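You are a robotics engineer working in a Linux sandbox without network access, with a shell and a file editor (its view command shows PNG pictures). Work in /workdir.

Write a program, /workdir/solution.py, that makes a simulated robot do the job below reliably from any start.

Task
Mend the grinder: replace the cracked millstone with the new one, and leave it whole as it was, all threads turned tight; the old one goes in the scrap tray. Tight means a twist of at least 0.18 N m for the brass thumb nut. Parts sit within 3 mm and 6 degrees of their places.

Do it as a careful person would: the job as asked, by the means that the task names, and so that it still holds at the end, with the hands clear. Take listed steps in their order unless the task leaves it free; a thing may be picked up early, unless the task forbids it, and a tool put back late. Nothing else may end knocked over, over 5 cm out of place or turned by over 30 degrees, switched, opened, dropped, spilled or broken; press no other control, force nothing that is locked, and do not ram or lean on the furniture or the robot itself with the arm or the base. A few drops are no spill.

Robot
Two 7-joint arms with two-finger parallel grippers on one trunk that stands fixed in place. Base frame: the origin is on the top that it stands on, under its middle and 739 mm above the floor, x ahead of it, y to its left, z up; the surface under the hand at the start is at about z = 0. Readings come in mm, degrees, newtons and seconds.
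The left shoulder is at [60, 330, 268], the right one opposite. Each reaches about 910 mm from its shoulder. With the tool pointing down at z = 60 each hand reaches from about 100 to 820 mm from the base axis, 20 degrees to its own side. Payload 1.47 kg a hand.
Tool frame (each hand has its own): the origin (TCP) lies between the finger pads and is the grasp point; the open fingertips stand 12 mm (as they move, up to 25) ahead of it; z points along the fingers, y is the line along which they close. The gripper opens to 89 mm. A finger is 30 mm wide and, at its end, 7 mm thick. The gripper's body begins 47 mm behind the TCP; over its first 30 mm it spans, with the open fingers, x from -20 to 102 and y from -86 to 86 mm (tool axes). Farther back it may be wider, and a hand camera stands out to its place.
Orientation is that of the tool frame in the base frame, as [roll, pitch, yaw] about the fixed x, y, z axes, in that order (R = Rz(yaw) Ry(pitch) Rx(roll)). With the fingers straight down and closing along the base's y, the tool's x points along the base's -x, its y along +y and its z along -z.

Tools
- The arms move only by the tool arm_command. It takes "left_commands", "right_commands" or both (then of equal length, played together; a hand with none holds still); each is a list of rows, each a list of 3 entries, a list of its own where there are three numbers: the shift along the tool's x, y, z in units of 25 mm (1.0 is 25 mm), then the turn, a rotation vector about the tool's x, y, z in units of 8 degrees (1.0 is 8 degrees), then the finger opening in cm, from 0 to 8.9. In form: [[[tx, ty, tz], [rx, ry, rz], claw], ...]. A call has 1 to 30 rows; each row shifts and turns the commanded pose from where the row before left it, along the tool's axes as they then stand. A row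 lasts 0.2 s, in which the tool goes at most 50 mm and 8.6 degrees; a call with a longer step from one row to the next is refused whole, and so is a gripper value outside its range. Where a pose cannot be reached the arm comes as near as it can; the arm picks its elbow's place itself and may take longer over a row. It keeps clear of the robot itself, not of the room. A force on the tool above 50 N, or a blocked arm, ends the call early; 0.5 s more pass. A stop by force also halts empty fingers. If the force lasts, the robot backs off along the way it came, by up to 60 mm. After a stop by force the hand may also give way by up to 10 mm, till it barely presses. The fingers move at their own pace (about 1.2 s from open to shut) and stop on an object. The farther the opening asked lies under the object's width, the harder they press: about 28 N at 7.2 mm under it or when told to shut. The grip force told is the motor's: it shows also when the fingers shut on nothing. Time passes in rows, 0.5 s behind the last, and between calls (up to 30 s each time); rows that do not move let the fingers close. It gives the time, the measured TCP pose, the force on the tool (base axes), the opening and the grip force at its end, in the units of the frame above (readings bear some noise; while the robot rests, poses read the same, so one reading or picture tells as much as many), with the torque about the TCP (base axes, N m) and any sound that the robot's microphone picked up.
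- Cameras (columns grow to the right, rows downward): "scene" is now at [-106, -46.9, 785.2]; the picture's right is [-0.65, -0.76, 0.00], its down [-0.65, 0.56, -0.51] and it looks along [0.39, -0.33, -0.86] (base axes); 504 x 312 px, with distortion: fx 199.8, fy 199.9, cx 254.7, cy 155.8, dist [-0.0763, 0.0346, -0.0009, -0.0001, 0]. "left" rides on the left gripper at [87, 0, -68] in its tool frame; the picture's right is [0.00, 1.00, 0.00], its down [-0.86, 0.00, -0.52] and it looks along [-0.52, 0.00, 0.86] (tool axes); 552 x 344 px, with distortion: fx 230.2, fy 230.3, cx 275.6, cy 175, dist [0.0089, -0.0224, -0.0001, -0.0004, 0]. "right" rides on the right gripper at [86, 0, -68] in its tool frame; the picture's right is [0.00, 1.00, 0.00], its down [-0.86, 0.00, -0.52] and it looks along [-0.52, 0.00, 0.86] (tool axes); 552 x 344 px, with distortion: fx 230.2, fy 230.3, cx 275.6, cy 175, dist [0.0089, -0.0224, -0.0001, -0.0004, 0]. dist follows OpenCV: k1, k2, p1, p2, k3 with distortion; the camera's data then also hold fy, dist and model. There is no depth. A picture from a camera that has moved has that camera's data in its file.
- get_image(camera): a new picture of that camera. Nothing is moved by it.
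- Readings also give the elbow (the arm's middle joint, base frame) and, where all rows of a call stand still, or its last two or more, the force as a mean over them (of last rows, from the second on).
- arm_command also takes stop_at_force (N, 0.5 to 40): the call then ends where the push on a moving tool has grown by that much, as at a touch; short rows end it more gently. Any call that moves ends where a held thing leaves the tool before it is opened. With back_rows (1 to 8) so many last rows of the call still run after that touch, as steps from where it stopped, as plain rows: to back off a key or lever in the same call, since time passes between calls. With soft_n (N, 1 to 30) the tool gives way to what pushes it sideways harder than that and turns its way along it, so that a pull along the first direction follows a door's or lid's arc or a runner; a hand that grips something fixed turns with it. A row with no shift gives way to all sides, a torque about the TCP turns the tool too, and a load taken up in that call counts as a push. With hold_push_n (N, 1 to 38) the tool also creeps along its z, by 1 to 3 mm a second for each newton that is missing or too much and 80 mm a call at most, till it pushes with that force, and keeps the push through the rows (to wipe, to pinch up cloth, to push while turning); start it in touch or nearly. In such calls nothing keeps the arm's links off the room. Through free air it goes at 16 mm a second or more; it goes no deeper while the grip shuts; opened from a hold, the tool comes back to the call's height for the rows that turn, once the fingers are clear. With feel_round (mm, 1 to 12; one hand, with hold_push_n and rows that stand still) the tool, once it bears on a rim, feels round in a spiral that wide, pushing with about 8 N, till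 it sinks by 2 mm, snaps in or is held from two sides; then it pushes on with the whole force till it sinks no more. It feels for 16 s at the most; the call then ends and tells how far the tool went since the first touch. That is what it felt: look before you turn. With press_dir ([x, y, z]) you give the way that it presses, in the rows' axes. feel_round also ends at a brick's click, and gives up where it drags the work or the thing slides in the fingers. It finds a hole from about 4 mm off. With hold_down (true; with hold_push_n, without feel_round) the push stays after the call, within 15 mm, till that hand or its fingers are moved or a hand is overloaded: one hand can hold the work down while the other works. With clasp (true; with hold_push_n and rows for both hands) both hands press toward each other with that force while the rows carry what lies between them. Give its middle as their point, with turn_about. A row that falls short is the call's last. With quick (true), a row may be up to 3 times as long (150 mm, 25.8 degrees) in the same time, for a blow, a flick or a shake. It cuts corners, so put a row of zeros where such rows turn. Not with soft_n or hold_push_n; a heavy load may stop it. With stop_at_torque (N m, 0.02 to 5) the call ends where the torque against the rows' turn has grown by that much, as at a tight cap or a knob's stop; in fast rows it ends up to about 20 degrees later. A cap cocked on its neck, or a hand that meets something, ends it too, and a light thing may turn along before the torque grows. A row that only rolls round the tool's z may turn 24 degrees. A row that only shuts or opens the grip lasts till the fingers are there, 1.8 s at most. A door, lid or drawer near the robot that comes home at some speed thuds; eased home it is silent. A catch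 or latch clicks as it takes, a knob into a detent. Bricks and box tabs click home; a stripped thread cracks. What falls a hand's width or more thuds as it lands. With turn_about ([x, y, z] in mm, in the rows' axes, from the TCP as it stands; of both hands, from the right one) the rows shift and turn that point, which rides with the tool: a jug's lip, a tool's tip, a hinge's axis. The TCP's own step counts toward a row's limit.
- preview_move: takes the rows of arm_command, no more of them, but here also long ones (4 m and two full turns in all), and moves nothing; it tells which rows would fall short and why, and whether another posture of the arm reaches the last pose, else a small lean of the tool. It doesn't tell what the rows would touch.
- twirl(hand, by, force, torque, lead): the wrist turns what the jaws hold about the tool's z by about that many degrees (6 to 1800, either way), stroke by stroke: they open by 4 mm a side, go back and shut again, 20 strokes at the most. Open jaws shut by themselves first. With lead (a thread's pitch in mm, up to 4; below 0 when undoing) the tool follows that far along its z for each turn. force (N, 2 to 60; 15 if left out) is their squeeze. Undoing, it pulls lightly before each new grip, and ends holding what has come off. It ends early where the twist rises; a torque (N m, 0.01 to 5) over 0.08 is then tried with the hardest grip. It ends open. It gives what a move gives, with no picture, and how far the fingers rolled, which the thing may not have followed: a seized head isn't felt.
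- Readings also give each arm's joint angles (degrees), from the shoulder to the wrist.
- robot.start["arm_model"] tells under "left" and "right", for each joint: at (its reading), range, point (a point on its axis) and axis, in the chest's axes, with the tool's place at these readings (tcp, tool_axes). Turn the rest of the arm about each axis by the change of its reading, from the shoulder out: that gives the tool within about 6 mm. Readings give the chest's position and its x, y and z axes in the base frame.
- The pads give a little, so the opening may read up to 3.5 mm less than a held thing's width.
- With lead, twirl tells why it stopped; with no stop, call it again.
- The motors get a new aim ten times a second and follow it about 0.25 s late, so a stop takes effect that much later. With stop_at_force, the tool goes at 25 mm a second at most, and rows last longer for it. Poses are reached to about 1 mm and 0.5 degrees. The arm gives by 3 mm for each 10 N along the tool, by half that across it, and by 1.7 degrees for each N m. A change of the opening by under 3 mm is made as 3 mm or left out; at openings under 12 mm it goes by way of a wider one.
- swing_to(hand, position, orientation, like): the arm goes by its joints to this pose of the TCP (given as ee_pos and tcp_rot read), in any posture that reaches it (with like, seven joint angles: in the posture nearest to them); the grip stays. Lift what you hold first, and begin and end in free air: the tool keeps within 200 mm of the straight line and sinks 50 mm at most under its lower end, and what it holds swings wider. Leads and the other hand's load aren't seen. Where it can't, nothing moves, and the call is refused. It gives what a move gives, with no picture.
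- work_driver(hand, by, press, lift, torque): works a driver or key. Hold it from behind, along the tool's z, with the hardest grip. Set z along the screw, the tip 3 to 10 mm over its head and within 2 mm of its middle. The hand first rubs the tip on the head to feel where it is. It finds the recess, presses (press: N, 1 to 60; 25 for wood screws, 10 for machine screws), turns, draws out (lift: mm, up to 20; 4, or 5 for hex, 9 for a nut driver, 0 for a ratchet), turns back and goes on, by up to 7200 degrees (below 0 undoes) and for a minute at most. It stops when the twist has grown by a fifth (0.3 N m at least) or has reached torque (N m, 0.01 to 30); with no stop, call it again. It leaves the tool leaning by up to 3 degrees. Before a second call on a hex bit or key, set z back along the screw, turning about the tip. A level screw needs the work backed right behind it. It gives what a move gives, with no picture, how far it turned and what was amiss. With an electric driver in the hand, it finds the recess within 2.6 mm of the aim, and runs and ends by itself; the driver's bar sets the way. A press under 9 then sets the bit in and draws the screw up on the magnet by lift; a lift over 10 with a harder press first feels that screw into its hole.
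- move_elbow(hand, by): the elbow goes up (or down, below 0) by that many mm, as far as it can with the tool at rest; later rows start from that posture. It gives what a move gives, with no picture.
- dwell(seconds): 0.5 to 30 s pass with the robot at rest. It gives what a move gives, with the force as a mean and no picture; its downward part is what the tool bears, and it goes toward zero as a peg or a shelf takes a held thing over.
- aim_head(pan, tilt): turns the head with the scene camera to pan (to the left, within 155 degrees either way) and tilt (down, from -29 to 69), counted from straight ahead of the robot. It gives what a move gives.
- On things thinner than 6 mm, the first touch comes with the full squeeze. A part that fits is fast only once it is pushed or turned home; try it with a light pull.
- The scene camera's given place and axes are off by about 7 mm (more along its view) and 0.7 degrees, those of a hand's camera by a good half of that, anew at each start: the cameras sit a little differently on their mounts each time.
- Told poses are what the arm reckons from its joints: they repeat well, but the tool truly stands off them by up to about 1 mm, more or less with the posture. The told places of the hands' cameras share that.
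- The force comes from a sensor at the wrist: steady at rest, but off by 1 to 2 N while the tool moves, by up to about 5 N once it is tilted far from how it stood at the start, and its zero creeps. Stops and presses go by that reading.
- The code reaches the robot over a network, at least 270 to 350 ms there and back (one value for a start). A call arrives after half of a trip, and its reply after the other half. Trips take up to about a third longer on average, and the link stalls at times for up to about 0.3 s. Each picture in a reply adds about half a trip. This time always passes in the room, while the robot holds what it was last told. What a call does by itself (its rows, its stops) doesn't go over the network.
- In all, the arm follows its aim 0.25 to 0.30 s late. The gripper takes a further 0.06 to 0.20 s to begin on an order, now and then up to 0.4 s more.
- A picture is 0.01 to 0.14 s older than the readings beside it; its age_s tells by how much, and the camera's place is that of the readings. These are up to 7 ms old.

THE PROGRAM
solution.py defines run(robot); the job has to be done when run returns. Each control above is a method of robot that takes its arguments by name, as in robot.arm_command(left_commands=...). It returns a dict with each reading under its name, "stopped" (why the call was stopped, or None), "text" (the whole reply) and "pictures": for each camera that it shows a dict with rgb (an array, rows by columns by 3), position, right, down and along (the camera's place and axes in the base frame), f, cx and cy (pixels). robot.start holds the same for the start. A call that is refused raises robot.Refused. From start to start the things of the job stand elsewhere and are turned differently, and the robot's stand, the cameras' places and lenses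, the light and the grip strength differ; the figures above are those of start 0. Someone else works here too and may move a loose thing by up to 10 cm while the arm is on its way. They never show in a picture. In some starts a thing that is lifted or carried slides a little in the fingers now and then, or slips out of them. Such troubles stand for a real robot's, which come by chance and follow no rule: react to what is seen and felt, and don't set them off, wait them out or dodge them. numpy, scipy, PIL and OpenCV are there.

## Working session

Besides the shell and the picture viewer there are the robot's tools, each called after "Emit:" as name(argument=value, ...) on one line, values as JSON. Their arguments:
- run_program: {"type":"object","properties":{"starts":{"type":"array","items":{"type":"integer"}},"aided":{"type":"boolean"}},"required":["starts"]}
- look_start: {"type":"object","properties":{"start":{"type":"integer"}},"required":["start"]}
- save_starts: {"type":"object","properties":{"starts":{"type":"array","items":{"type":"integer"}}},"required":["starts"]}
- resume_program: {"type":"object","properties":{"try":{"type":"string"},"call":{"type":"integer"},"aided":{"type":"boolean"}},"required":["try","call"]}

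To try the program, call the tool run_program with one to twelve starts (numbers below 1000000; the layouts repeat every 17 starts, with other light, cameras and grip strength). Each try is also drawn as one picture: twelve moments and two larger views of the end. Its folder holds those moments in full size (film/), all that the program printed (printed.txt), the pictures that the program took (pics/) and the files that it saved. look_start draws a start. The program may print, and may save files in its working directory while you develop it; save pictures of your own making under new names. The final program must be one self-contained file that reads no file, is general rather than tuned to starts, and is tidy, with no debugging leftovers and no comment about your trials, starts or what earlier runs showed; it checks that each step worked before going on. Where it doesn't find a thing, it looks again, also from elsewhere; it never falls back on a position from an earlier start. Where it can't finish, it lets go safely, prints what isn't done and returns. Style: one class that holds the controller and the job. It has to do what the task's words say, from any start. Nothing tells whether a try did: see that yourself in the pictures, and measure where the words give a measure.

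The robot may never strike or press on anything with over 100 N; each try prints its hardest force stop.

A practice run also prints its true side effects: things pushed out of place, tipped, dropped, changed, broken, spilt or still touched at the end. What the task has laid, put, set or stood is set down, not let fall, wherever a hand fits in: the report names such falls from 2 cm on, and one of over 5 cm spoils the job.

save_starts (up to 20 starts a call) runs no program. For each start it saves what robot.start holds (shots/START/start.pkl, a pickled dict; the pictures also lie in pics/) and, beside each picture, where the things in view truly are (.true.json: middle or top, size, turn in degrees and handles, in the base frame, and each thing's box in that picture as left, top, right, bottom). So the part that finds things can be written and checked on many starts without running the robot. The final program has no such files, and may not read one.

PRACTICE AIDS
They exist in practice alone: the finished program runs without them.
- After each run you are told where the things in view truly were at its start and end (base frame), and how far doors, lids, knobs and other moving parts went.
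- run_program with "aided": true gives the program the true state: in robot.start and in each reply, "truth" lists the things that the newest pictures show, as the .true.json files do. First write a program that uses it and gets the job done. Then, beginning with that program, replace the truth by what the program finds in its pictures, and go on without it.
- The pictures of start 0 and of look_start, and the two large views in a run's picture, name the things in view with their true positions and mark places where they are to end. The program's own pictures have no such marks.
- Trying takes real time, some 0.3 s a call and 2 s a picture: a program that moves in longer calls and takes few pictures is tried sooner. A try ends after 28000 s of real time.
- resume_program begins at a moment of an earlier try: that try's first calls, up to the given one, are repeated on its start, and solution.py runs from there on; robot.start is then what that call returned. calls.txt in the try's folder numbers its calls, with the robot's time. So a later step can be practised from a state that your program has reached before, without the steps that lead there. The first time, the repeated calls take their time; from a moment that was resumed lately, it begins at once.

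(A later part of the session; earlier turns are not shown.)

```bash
        found = [match(view, self.shape(name), guess, reach, 12 * (name in PERIODS)) for guess in guesses]
        return max(found, key=lambda result: result[1] + 0.06 * (tilt_of(result[0]) < 1))

    def find(self, name, views):
        """Look for a thing all over the table. Tells whether the views show it, and notes where."""
        ground = self.room.ground[ndimage.binary_dilation(self.room.table, iterations=8)]
        origins = (ground[:, None] + [(0, 0, 0), (5, 5, 0), (0, 5, 0), (5, 0, 0)]).reshape(-1, 3)
        for other, pose in self.places.items():
            if other not in (name, "tray", *self.strayed):
                origins = origins[apart(origins, pose[0]) > (55 if other == "base" else 30)]
        yaws = np.arange(0, PERIODS.get(name, 15), 15)
        scores = np.array([[likeness(view, name, origins, yaw) for view in views] for yaw in yaws])
        total, found = (scores.max(1) + scores.mean(1)) / 2, []
        for _ in range(4):
            k, i = np.unravel_index(total.argmax(), total.shape)
            pose, score = self.recognise(name, views[scores[k, :, i].argmax()], upright(origins[i], yaws[k]), 14)
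            found.append((pose, score * total[k, i] ** (0.5 if name in self.unsure else 1)))
            total[:, apart(origins, origins[i]) < 45] = 0
        pose, score = max(found, key=lambda result: result[1])
        if score < (0.25 if name == "base" else 0.5):
            return False
        self.places[name] = pose
        self.strayed.discard(name)
        return True

    def outlooks(self, name):
        """Stances from which to look for a thing: down on its last place from two sides, then from afar."""
        hands = sorted(HANDS, key=lambda hand: hand != self.busy)
        for hand in hands if name in self.places else ():
            yaws = np.arange(0, 360, 20)
            stances = stances_at(self.places[name][0] * [1, 1, 0] + 270 * UP - 20 * bearing(yaws), yaws, -19)
            room = self.rate(hand, stances, 89, heights=(0,))
            room -= 0.02 * np.abs(wrap(yaws - self.stance(hand)[3]))
            for _ in range(2):
                if room.max() > 10:
                    yield hand, stances[room.argmax()]
                room[np.abs(wrap(yaws - yaws[room.argmax()])) < 70] = 0
        for aside, hand in product((0, 35, -35, 70, -70), hands):
            arm = self.arms[hand]
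            yield hand, from_polar(arm, to_polar(arm, self.rests[hand].stance) + [0, aside, 0, 0, 0])

    def seek(self, name):
        """Look for a thing from one side after another, till it is found."""
        for hand, stance in self.outlooks(name):
            self.claw[hand] = 89
            with suppress(LookupError):
                self.travel(hand, stance)
                if self.find(name, [self.look(hand)]):
                    return
        raise RuntimeError(f"the {name} is nowhere to be seen")

    def locate(self, name, view, reach):
        """Measure how a thing lies on the table, near where it should be."""
        pose, score = self.recognise(name, view, self.places[name], reach)
        spin = 3 * (name in PERIODS or 1 < tilt_of(pose) < 179)
        (origin, axes), support = fit(view, SHAPES[name], pose, LEVEL, (3, 3, 1, 0, 0, spin))
        if score < 0.45 or support < 0.4:
            self.stray(name)
        self.places[name] = np.r_[origin[:2], pose[0][2]], axes
        return self.places[name]

    def locate_base(self, view, height):
        """Measure where the grinder's axis is at this height. It is never taken for granted, as it yields to a push."""
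        origin, axes = self.places["base"]
        pose = np.r_[origin[:2], height], axes
        step, score = search(view, stacked(self.stack, None, -height), pose, LEVEL, lattice((16, 1), (16, 1)),
                             (0.004, 0.004, 0, 0, 0, 0))
        if score < 0.35:
            self.stray("base")
        (origin, axes), _ = fit(view, stacked(self.stack, ["base"], -height), shifted(pose, LEVEL, step), LEVEL,
                                (3, 3, 1.5, 0.3, 0.3, 1))
        self.places["base"] = upright(origin - height * UP, heading(axes[:, 0]))

    def locate_top(self, view):
        """Measure how the topmost part sits on the grinder; one that has fallen may hang anywhere on the spindle."""
        name, (origin, axes) = self.stack[-1], self.places["base"]
        shape, frame = stacked(self.stack, [name], -SEATS[name]), axes
        pose = origin + (SEATS[name] + self.proud) * UP, axes @ turn([0, CRANK_SAG * (name == "crank"), 0])
        spin = (12, 1.5) if name == "crank" else None
        steps = lattice((2, 1), (2, 1), (4 if name == "nut" else 2, 1), None, None, spin)
        if name in self.unsure:
            shape, reach = SHAPES[name], (SPINDLE_TOP - SEATS[name]) / 2
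            steps = lattice((3, 1.5), (3, 1.5), (reach + 1, 1), None, None, spin) + np.eye(6)[2] * (reach - self.proud)
        step, score = search(view, shape, pose, frame, steps, (0.01, 0.01, 0.0003, 0, 0, 0.002))
        slack = (1.5, 1.5, 1, 0, 0.5, 3) if name == "crank" else (1.5, 1.5, 1, 0, 0, 0)
        pose, support = fit(view, shape, shifted(pose, frame, step * [0, 0, 1, 1, 1, 1]), frame, slack,
                            step * [1, 1, 0, 0, 0, 0])
        if score < 0.4 or support < 0.35:
            self.stray(name, "isn't in its seat")
        proud = pose[0][2] - origin[2] - SEATS[name]
        self.proud = proud if proud > (0 if name == "nut" else 3) else 0.0
        self.unsure.discard(name)
        return np.r_[pose[0][:2], origin[2] + SEATS[name] + self.proud], pose[1]

    def locate_load(self, view):
        """Measure how the held part lies in the fingers: it can slide along the pads and pivot between them."""
        (shape, pose), frame = view.load, turn(self.stance(self.held.hand)[3] * UP)
        view, costs = without(view, "load"), (0.006, 0, 0.004, 0, 0.002, 0)
        slack = np.array([2, 0.5, 0.6, 0, 0.7, 1.5 * (self.held.name == "crank")])
        near, near_score = search(view, shape, pose, frame, lattice((3, 1), (1, 0.5), (2, 1)), costs)
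        far, far_score = search(view, shape, pose, frame, lattice((8, 1), None, (12, 1), None, (16, 4)), costs)
        if far_score > near_score + 0.05:
            pose, support = fit(view, shape, shifted(pose, frame, far), frame, slack * [1, 1, 3, 1, 4, 1])
        else:
            pose, support = fit(view, shape, pose, frame, slack, near)
        self.held.seen = support > 0.3
        if self.held.seen:
            self.held.pose = compose(invert(view.tool), pose)

    # ------------------------------------------------------------------ choosing grips and places

    def choose_station(self):
        """Pick the arm that does the work, and the side from which it reaches in under the spindle's top."""
        origin, axes = self.places["base"]
        offs, choices = np.arange(-150, 151, 15), []
        for hand, arm in self.arms.items():
            azimuth = heading(origin - arm.foot)
            tops = np.vstack([mounting_stances("nut", origin + SEATS["nut"] * UP, azimuth + np.array([0, -90, 90])),
                              mounting_stances("crank", origin + SEATS["crank"] * UP, heading(-axes[:, 0]))])
            sides = mounting_stances(NEW, origin + SEATS[NEW] * UP, azimuth + offs)
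            room = np.minimum(self.rate(hand, sides, 89, ["base"], heights=(170, 85, 0)),
                              self.rate(hand, tops, 50, ["base"], heights=(55, 0)).min())
            merit = np.minimum(room, 20) + 0.1 * room - 0.02 * (np.abs(offs) + apart(origin, arm.foot))
            merit += 6 * (hand == self.worker and self.station_yaw is not None)
            choices += [choice for choice in zip(merit, room, [hand] * len(offs), azimuth + offs) if choice[1] > -5]
        if not choices:
            raise RuntimeError("neither arm has room to work on the grinder")
        *_, self.worker, self.station_yaw = max(choices)

    def best_grip(self, name, pose, options):
        """The best of the stances that the options hold for each hand, to grip the part at the pose."""
        skip = [name] + ["tray"] * (self.floor_at(pose[0]) == TRAY_FLOOR)
        grips = [SimpleNamespace(merit=-np.inf, room=-np.inf)]
        for hand, stances in options.items():
            if len(stances):
                off = np.abs(to_polar(self.arms[hand], stances)[:, 3])
                room = np.where(off < 172, self.rate(hand, stances, wide(name), skip), -1000)
                merit = np.minimum(room, 20) + 0.1 * room - 0.02 * off - 0.03 * np.abs(stances[:, 4])
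                merit -= 5 * (hand != self.worker)
                for spoilt in self.spoilt:
                    merit -= 12 * (apart(stances, spoilt) < 15) * (np.abs(wrap(stances - spoilt)[:, 3:]).max(1) < 18)
                k = merit.argmax()
                grips.append(SimpleNamespace(hand=hand, stance=stances[k], room=room[k], merit=merit[k]))
        return max(grips, key=lambda grip: grip.merit)

    def next_grip(self, name, pose):
        """The best grip that gets the part on: one that rights it, or that takes it to the tray or the grinder."""
        stances = handle_stances(name, pose)
        if tilt_of(pose) > 8:
            options = dict.fromkeys(HANDS, stances[[rights(stance, pose) for stance in stances]])
        elif name == OLD:
            there, options = handle_stances(name, upright(self.tray_floor())), {}
            for hand in HANDS:
                leans = there[self.rate(hand, there, wide(name), [name, "tray"]) > 8, 4]
                options[hand] = stances[np.isin(stances[:, 4], leans)]
        else:
            yaws = [heading(-pose[1][:, 0])] if name == "crank" else np.arange(0, 360, 10)
            options = {self.worker: mounting_stances(name, pose[0], yaws)}
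        return self.best_grip(name, pose, options)

    def choose_grip(self, name):
        """The grip that gets a part on; where that has no room, any with which it can be taken elsewhere."""
        pose = self.places[name]
        grip = self.next_grip(name, pose)
        if grip.room < 8 or grip.merit < 0:
            other = self.best_grip(name, pose, dict.fromkeys(HANDS, handle_stances(name, pose)))
            grip = other if other.merit > grip.merit + 3 else grip
        if grip.room < -3:
            raise RuntimeError(f"no hand has room to take the {name}")
        return grip

    def tray_floor(self):
        return np.r_[self.places["tray"][0][:2], TRAY_FLOOR]

    def load_stances(self, points, yaws):
        """The stances with these yaws in which the held part rests on the points."""
        origin, axes = self.held.pose
        stances = stances_at(points, yaws, resting_lean(axes[:, 2]))
        tools = attitudes(stances)
        stances[..., :2] -= (tools @ origin)[..., :2]
        stances[..., 2] -= (tools[..., 2, :] @ np.vstack([self.load_points(), origin]).T).min(-1)
        return stances

    def choose_spot(self):
        """A free place for the held part, from which it can be taken for its next step, and the hand's yaw there."""
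        name, hand = self.held.name, self.held.hand
        foot, base = self.arms[hand].foot, self.places["base"][0]
        spots, margin = self.room.ground[::3, ::3].reshape(-1, 3), self.room.margin[::3, ::3].ravel()
        azimuth, free = heading((spots - foot).T), self.gaps(hand, spots + 10 * UP) - GRIPS[name][0] / 2
        cost = 0.06 * apart(spots, base) - 0.3 * np.minimum(free, 80) + 0.3 * np.maximum(120 - margin, 0)
        cost += 0.05 * np.abs(azimuth - heading(base - foot)) + np.maximum(np.abs(azimuth) - 110, 0)
        for other in {NEW, "tray"} & set(self.places):
            cost += 0.3 * np.maximum(190 - apart(spots, self.places[other][0]), 0)
        usable = np.all([margin > 75, free > 30, apart(spots, foot) > 240, apart(spots, foot) < 640]
                        + [apart(spots, spoilt) > 80 for spoilt in self.spoilt], 0)
        offs = np.arange(-150, 151, 30)
        order = np.flatnonzero(usable)[cost[usable].argsort()]
        for batch in np.array_split(order, len(order) // 90 + 1) if len(order) else ():
            stances = self.load_stances(spots[batch, None], azimuth[batch, None] + offs)
            room = self.rate(hand, stances.reshape(-1, 5), wide(name), laden=True).reshape(len(batch), -1)
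            total = np.where(room > 12, cost[batch, None] + 0.04 * np.abs(offs) - 0.7 * room, np.inf)
            for k in total.min(1).argsort()[:np.isfinite(total).any(1).sum()]:
                stance = stances[k, total[k].argmin()]
                pose = compose((stance[:3], attitudes(stance)), self.held.pose)
                if self.next_grip(name, pose).room > 12 and self.way(hand, stance + lifted(HOVER)) is not None:
                    return spots[batch[k]], stance[3]
        raise RuntimeError(f"there is no free place for the {name}")

    # ------------------------------------------------------------------ taking and setting down

    def close_on(self, name, hand, pose):
        """Shut the fingers on the part that lies at the pose; they draw it to their middle."""
        self.set_claw(hand, 0)
        if abs(self.opening(hand) - GRIPS[name][0]) > 5:
            self.set_claw(hand, wide(name))
            self.spoilt.append(self.stance(hand))
            self.stray(name, "wasn't between the fingers")
        if name != "crank" and tilt_of(pose) < 1:
            pose = upright(pose[0], self.stance(hand)[3])
        origin, axes = compose(invert(self.tool(hand)), pose)
        origin[1] -= min(placed((origin, axes), np.array([HANDLES[name], middle_of(name)]))[:, 1], key=abs)
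        self.held = SimpleNamespace(name=name, hand=hand, pose=(origin, axes), seen=True)

    def let_go(self):
        name, hand, self.held = self.held.name, self.held.hand, None
        self.set_claw(hand, GRIPS[name][0] + 14)

    def pick(self, name):
        """Take a part from the table, looking again on the way, since it may have been moved."""
        planned, grip = self.places[name], self.choose_grip(name)
        hand, self.claw[grip.hand] = grip.hand, wide(name)
        self.travel(hand, grip.stance + lifted(HOVER))
        pose = self.locate(name, self.look(hand), 24)
        self.unsure.discard(name)
        if apart(pose[0], planned[0]) > 8 or pose[1][:, 2] @ planned[1][:, 2] < 0.96:
            return
        self.reach_down(hand, carried(grip.stance, planned, pose))
        pose = self.locate(name, self.look(hand), 6)
        stance = carried(grip.stance, planned, pose)
        if abs((stance - self.stance(hand))[:3] @ bearing(stance[3])) > 1.3:
            self.line(hand, stance, stop_at_force=4)
        self.close_on(name, hand, pose)
        del self.places[name]
        self.rise(hand, stance[2] + HOVER)

    def set_down(self, point, yaw):
        """Set the held part down on the point by touch, and see that it stays there."""
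        name, hand = self.held.name, self.held.hand
        stance = self.load_stances(point, yaw)
        self.travel(hand, stance + lifted(HOVER))
        view = self.look(hand)
        self.locate_load(view)
        around = ring(GRIPS[name][0] / 2 + 8, 0, 24) + point
        around = around[visible(view, around)]
        if point[2] == TRAY_FLOOR:
            self.locate("tray", view, 24)
            point = self.tray_floor()
        elif len(around) > 5 and sample(view.tints["table"], project(view, around)).mean() < 0.6:
            self.spoil(stance, f"the place chosen for the {name} isn't free")
        stance = self.load_stances(point, yaw)
        stance[2] = max(stance[2], point[2] + finger_depth(GRIPS[name][0], stance[4]))
        self.line(hand, stance + lifted(30), stop_at_force=8)
        touched = self.sink(hand, stance - lifted(12), stance[2] + np.array([1, -3, -7]), 2)
        if not touched or self.stance(hand)[2] > stance[2] + (8 if self.held.seen else 16):
            self.spoil(stance, f"the {name} didn't meet the table where it should")
        origin, axes = self.load_pose()
        self.places[name] = upright(np.r_[origin[:2], point[2]], heading(axes[:, 0]))
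        if axes[2, 2] < 0.98 or not self.held.seen:
            self.places[name] = origin, axes
            self.unsure.add(name)
        self.let_go()
        self.rise(hand, stance[2] + HOVER)
        self.locate(name, self.look(hand), 9)

    def park(self):
        self.set_down(*self.choose_spot())

    def scrap(self):
        """Lay the old stone in the tray; where the grip on it can't get in there, stand it aside for another."""
        hand = self.held.hand
        stances = self.load_stances(self.tray_floor(), np.arange(0, 360, 10))
        grip = self.best_grip(OLD, upright(self.tray_floor()), {hand: stances})
        if grip.room < 6 or grip.merit < -5:
            self.park()
            return
        self.set_down(self.tray_floor(), grip.stance[3])
        self.scrapped = apart(self.places[OLD][0], self.tray_floor()) < 20 and tilt_of(self.places[OLD]) < 8

    # ------------------------------------------------------------------ work on the grinder

    def over_grinder(self, name):
        """The stance that grips the part in its seat, and the one from which the hand goes down to it."""
        origin, axes = self.places["base"]
        yaw = {"nut": heading(origin - self.arms[self.worker].foot), "crank": heading(-axes[:, 0])}
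        stance = mounting_stances(name, origin + SEATS[name] * UP, yaw.get(name, self.station_yaw))
        return stance, stance + lifted(max(OVER_SPINDLE - SEATS[name], 50))

    def inspect(self):
        """Take a close look at the grinder, and settle which arm works on it from which side."""
        self.choose_station()
        self.claw[self.worker] = 89
        self.travel(self.worker, self.over_grinder("nut")[1])
        view, shape = self.look(self.worker), stacked(self.stack)
        pose, _ = self.recognise("base", view, self.places["base"], 24)
        step, _ = search(view, shape, pose, LEVEL, lattice(*[None] * 5, (180 if "crank" in self.stack else 10, 1)))
        self.places["base"] = shifted(pose, LEVEL, step)
        self.locate_base(view, SEATS["crank"])
        self.choose_station()
        self.inspected = True

    def look_at_top(self):
        """Measure the grinder and its topmost part from where the working hand is."""
        view = self.look(self.worker)
        self.locate_base(view, min(SEATS[self.stack[-1]] + self.proud + 10, 205))
        return self.locate_top(view)

    def approach(self):
        """Bring the open fingers to just above the topmost part on the grinder, and measure how it sits."""
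        name, hand = self.stack[-1], self.worker
        self.claw[hand] = wide(name)
        stance, hover = self.over_grinder(name)
        self.travel(hand, hover)
        if name in self.unsure:
            self.look_at_top()
        elif hover[2] > stance[2] + self.proud + 60:
            self.locate_base(self.look(hand), SEATS[name] + 40)
        if hover[2] > stance[2] + self.proud + 60:
            self.reach_down(hand, self.over_grinder(name)[0] + lifted(self.proud + 45))
        return self.look_at_top()

    def take_off(self):
        """Lift the topmost part off the spindle."""
        name, hand = self.stack[-1], self.worker
        origin, axes = pose = self.approach()
        level = stance = mounting_stances(name, origin, self.over_grinder(name)[0][3])
        if name == "crank":
            sag, hub = np.degrees(np.arcsin(-axes[2, 0])), placed(pose, middle_of(name))
            level = np.r_[hub[:2], level[2], heading(-axes[:, 0]), 0]
            stance = np.r_[hub + turn(sag * axes[:, 1]) @ (level[:3] - hub), level[3], -sag]
        self.reach_down(hand, stance)
        if name == "nut":
            self.unscrew(stance)
        else:
            self.close_on(name, hand, pose)
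        self.stack.pop()
        self.proud = 0.0
        if name == "crank":
            self.line(hand, level + lifted(2), 1.5)
        self.rise(hand, self.over_grinder(name)[1][2])

    def turn_back(self, stance):
        """Roll the open hand round to the stance."""
        arm = self.arms[self.worker]
        angle = to_polar(arm, self.stance(self.worker))[3] - to_polar(arm, stance)[3]
        if abs(angle) > 12:
            self.roll(self.worker, angle - 5 * np.sign(angle))
        self.line(self.worker, stance)

    def thread_holds(self):
        """Whether the thread keeps the gripped nut from following a light pull."""
        return self.rows(self.worker, [(0, 0, -0.6, 0, 0, 0)] * 10, stop_at_force=4) is not None

    def unscrew(self, stance):
        """Undo the nut by half turns, till a light pull finds it free. Ends holding it."""
        hand, seated = self.worker, stance - lifted(self.proud)
        if self.proud < 2:
            self.call("twirl", hand=hand, by=-40, force=40, lead=-PITCH)
        for _ in range(20):
            self.claw[hand] = GRIPS["nut"][0] + 12
            self.turn_back(seated + [0, 0, self.proud, -90, 0])
            self.close_on("nut", hand, upright(np.r_[seated[:2], SEATS["nut"] + self.proud]))
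            self.roll(hand, -180)
            self.proud = min(self.proud + PITCH / 2, THREAD)
            if not self.thread_holds():
                return
            self.let_go()
        raise LookupError("the nut doesn't come off")

    def screw_down(self):
        """Run the nut down by half turns till it is snug, tighten it, and see that it sits on the crank."""
        hand = self.worker
        seated = mounting_stances("nut", self.approach()[0] - self.proud * UP, self.over_grinder("nut")[0][3])
        self.reach_down(hand, seated + lifted(self.proud))
        for _ in range(20):
            self.claw[hand] = GRIPS["nut"][0] + 12
            self.turn_back(seated + [0, 0, self.proud, 90, 0])
            self.close_on("nut", hand, upright(np.r_[seated[:2], SEATS["nut"] + self.proud]))
            snug = self.roll(hand, 180, stop_at_torque=SNUG_TORQUE)
            self.proud = max(self.proud - PITCH / 2, 0)
            self.let_go()
            if snug:
                break
        self.turn_back(seated + [0, 0, self.proud, 30, 0])
        stop = self.call("twirl", hand=hand, by=180, force=40, torque=TIGHT_TORQUE, lead=PITCH)
        self.set_claw(hand, wide("nut"))
        self.rise(hand, self.over_grinder("nut")[1][2])
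        self.look_at_top()
        self.tight = "rose to the torque" in (stop or "") and self.proud < 2.5

    def mountable(self):
        """Whether the held part lies in the working hand as the grinder needs it."""
        name, stance = self.held.name, self.load_stances(np.zeros(3), 0)
        ahead, _, above, _, lean = stance - mounting_stances(name, np.zeros(3), 0)
        axes = attitudes(stance) @ self.held.pose[1]
        return (self.held.hand == self.worker and self.held.seen and axes[2, 2] > 0.99 and -3 < above < 9
                and abs(ahead) < (2.5 if name == "nut" else 8) and abs(lean) < (3 if name == "nut" else 6)
                and (name != "crank" or axes[0, 0] < -0.97))

    def take_aim(self, yaw):
        """Measure the held part and the grinder in one picture. Gives the stance that brings it into its seat."""
        name, view = self.held.name, self.look(self.worker)
        self.locate_load(view)
        if not self.mountable():
            raise LookupError(f"the {name} has shifted in the fingers")
        self.locate_base(view, min([*LEDGES[name], 205]))
        origin, axes = self.places["base"]
        if name == "crank":
            yaw = heading(axes[:, 0]) + self.stance(self.worker)[3] - heading(self.load_pose()[1][:, 0])
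        elif name == "hopper":
            origin = self.locate_top(view)[0] - SEATS["cover"] * UP
        return self.load_stances(origin + (SEATS[name] + THREAD * (name == "nut")) * UP, yaw)

    def feel_in(self, aim):
        """Let the held part down to the aim; where it catches on a ledge, try the likeliest place not yet tried."""
        name, hand = self.held.name, self.worker
        ledges = aim[2] + np.array([*LEDGES[name], SEATS[name]]) - SEATS[name]
        offsets = lattice((3, 0.2), (3, 0.2))[:, :3]
        odds = (1 + np.square(offsets / [1.4, 1, 1]).sum(1)) ** -2.5
        offsets, play = offsets @ turn(aim[3] * UP).T, 0.35 if name == "crank" else 0.9
        for _ in range(12):
            best = offsets[ndimage.gaussian_filter(odds.reshape(31, 31), 3).argmax()]
            touched = self.sink(hand, aim + np.r_[best[:2], -6, 0, 0], ledges, 2, ledges[0] + 3)
            for _ in range(2):
                here = self.stance(hand)
                if touched and aim[2] + 3 < here[2] < ledges[-2:][0] - 3:
                    touched = self.sink(hand, np.r_[here[:2], aim[2] - 6, aim[3:]], ledges, 5)
            missed = self.stance(hand) - aim
            if touched and missed[2] < 3:
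                return
            if not touched:
                break
            odds *= 1 - 0.9 * np.exp(-0.5 * (apart(offsets, missed) / play) ** 4)
        raise LookupError(f"the {name} doesn't go into its seat")

    def put_on(self):
        """Put the held part into its seat and see that it sits; of the nut, start the thread."""
        name, hand = self.held.name, self.worker
        stance, hover = self.over_grinder(name)
        yaw = stance[3] + 88 * (name == "nut")
        self.travel(hand, self.load_stances(self.places["base"][0] + (SEATS[name] + hover[2] - stance[2]) * UP, yaw))
        aim = self.take_aim(yaw)
        if name in ("cover", "hopper"):
            self.reach_down(hand, aim + lifted(LEDGES[name][0] - SEATS[name] + 38))
            aim = self.take_aim(yaw)
        self.feel_in(aim)
        if name == "nut":
            self.roll(hand, 175, hold_push_n=3)
            if not self.thread_holds():
                raise LookupError("the nut's thread didn't take")
        self.stack.append(name)
        self.proud = (THREAD - PITCH / 2) * (name == "nut")
        self.let_go()
        self.claw[hand] = wide(name)
        self.rise(hand, self.stance(hand)[2] + 45)
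        self.look_at_top()
        self.rise(hand, hover[2])

    # ------------------------------------------------------------------ the job

    def get_ready(self):
        """Raise both hands to where their cameras overlook the table, and find the things of the job."""
        for hand, arm in self.arms.items():
            stance = from_polar(arm, np.array([300, to_polar(arm, self.stance(hand))[1], 600, 0, -31]))
            self.claw[hand] = 89
            self.line(hand, stance, 40)
            self.rests[hand] = SimpleNamespace(stance=stance, joints=self.joints(hand))
        views = [self.look(camera) for camera in (*HANDS, "scene")]
        self.map_room(views)
        for name in ("base", "tray", NEW):
            if not self.find(name, views):
                self.seek(name)
        self.map_room(views)

    def regain(self):
        """Look for a thing that has strayed; on the spindle first, if it was lost over the grinder."""
        name = min(self.strayed)
        if self.held:
            self.park()
            return
        if name in TILTS and apart(self.places[name][0], self.places["base"][0]) < 40:
            self.stack.append(name)
            self.strayed.remove(name)
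            del self.places[name]
            with suppress(LookupError):
                self.approach()
            self.back_off()
        if name in self.strayed:
            self.seek(name)
            self.inspected &= name != "base"

    def back_off(self):
        """Go straight up till the hand and its load are clear. A load that sticks on the spindle is left there."""
        hand = self.busy
        if not self.held:
            self.set_claw(hand, max(self.claw[hand], self.opening(hand) + 14 * (self.claw[hand] == 0)))
        stance = self.stance(hand)
        lowest = self.load_pose()[0][2] if self.held else stance[2] - finger_depth(self.opening(hand), stance[4]) - 4
        at_grinder = "base" in self.places and apart(stance, self.places["base"][0]) < 60
        try:
            self.rise(hand, stance[2] + (OVER_SPINDLE + 12 * (not self.held) if at_grinder else HOVER) - lowest)
        except LookupError:
            if self.held:
                self.abandon_load()
            raise

    def abandon_load(self):
        """Let the held part down till it rests on something, and let go of it."""
        name, hand = self.held.name, self.held.hand
        self.sink(hand, self.stance(hand) - lifted(self.load_pose()[0][2] + 10), force=3)
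        self.places[name] = upright(self.load_pose()[0] * [1, 1, 0])
        self.let_go()
        self.stray(name, "had to be left")

    def advance(self):
        """Do the next thing that the state of the job asks for."""
        built = self.stack[1:] == list(BUILDING[:len(self.stack) - 1]) and (not self.proud or "nut" in self.stack)
        due = OLD if not self.scrapped else BUILDING[min(len(self.stack), len(BUILDING)) - 1]
        if self.strayed:
            self.regain()
        elif self.held:
            if self.held.name == OLD:
                self.scrap()
            elif built and self.held.name == due and self.mountable():
                self.put_on()
            else:
                self.park()
        elif not self.inspected:
            self.inspect()
        elif not built:
            self.take_off()
        elif "nut" in self.stack:
            self.screw_down()
        else:
            self.pick(due)

    def work(self):
        """Advance the job till it is done, backing off after each step that went amiss."""
        self.get_ready()
        tries, trouble = Counter(), None
        while not self.tight:
            stage = tuple(self.stack), self.scrapped
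            tries[stage] += 1
            if tries[stage] > 24:
                raise RuntimeError(trouble or "the job doesn't get on")
            try:
                if trouble:
                    trouble = None
                    self.back_off()
                self.advance()
            except LookupError as error:
                trouble = str(error)

    def leave(self):
        """Set down what is still held, and take the hands clear."""
        for step in (self.back_off, self.park, self.abandon_load):
            if self.held:
                with suppress(LookupError, RuntimeError):
                    step()
        if self.room:
            with suppress(LookupError):
                self.back_off()
                self.retire(self.busy)

    def run(self):
        try:
            self.work()
        except RuntimeError as error:
            self.leave()
            left = [f"the {name} isn't on the grinder" for name in BUILDING if name not in self.stack]
            left += ["the cracked millstone isn't in the tray"] * (not self.scrapped)
            left += ["the nut isn't tight"] * (OLD not in self.stack and "nut" in self.stack)
            print(f"Stopped, as {error}. Not done: {'; '.join(left)}.")
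        else:
            self.leave()


def run(robot):
    GrinderJob(robot).run()
E
python - <<'E'
s=open('/workdir/src/a_head.py').read()
s=s.replace('from itertools import product','from collections import Counter\nfrom contextlib import suppress\nfrom itertools import product')
s=s.replace('''SPINDLE_TOP = 218
''','''SPINDLE_TOP = 218
PITCH, THREAD = 1.0, 6.5
''')
s=s.replace('''def lattice(*ranges):''','''def step_between(before, after):
    """The step from one pose to another, in the axes of the first."""
    shift, axes = compose(invert(before), after)
    return np.r_[shift, Rotation.from_matrix(axes).as_rotvec(degrees=True)]


def lattice(*ranges):''')
open('/workdir/src/a_head.py','w').write(s)
E
dev/build.sh && python -c "import solution" && awk 'length>120{print FILENAME": "FNR}' src/*.py; wc -l src/*.py
```

```text
  609 src/a_head.py
  910 src/b_job.py
 1519 total
```

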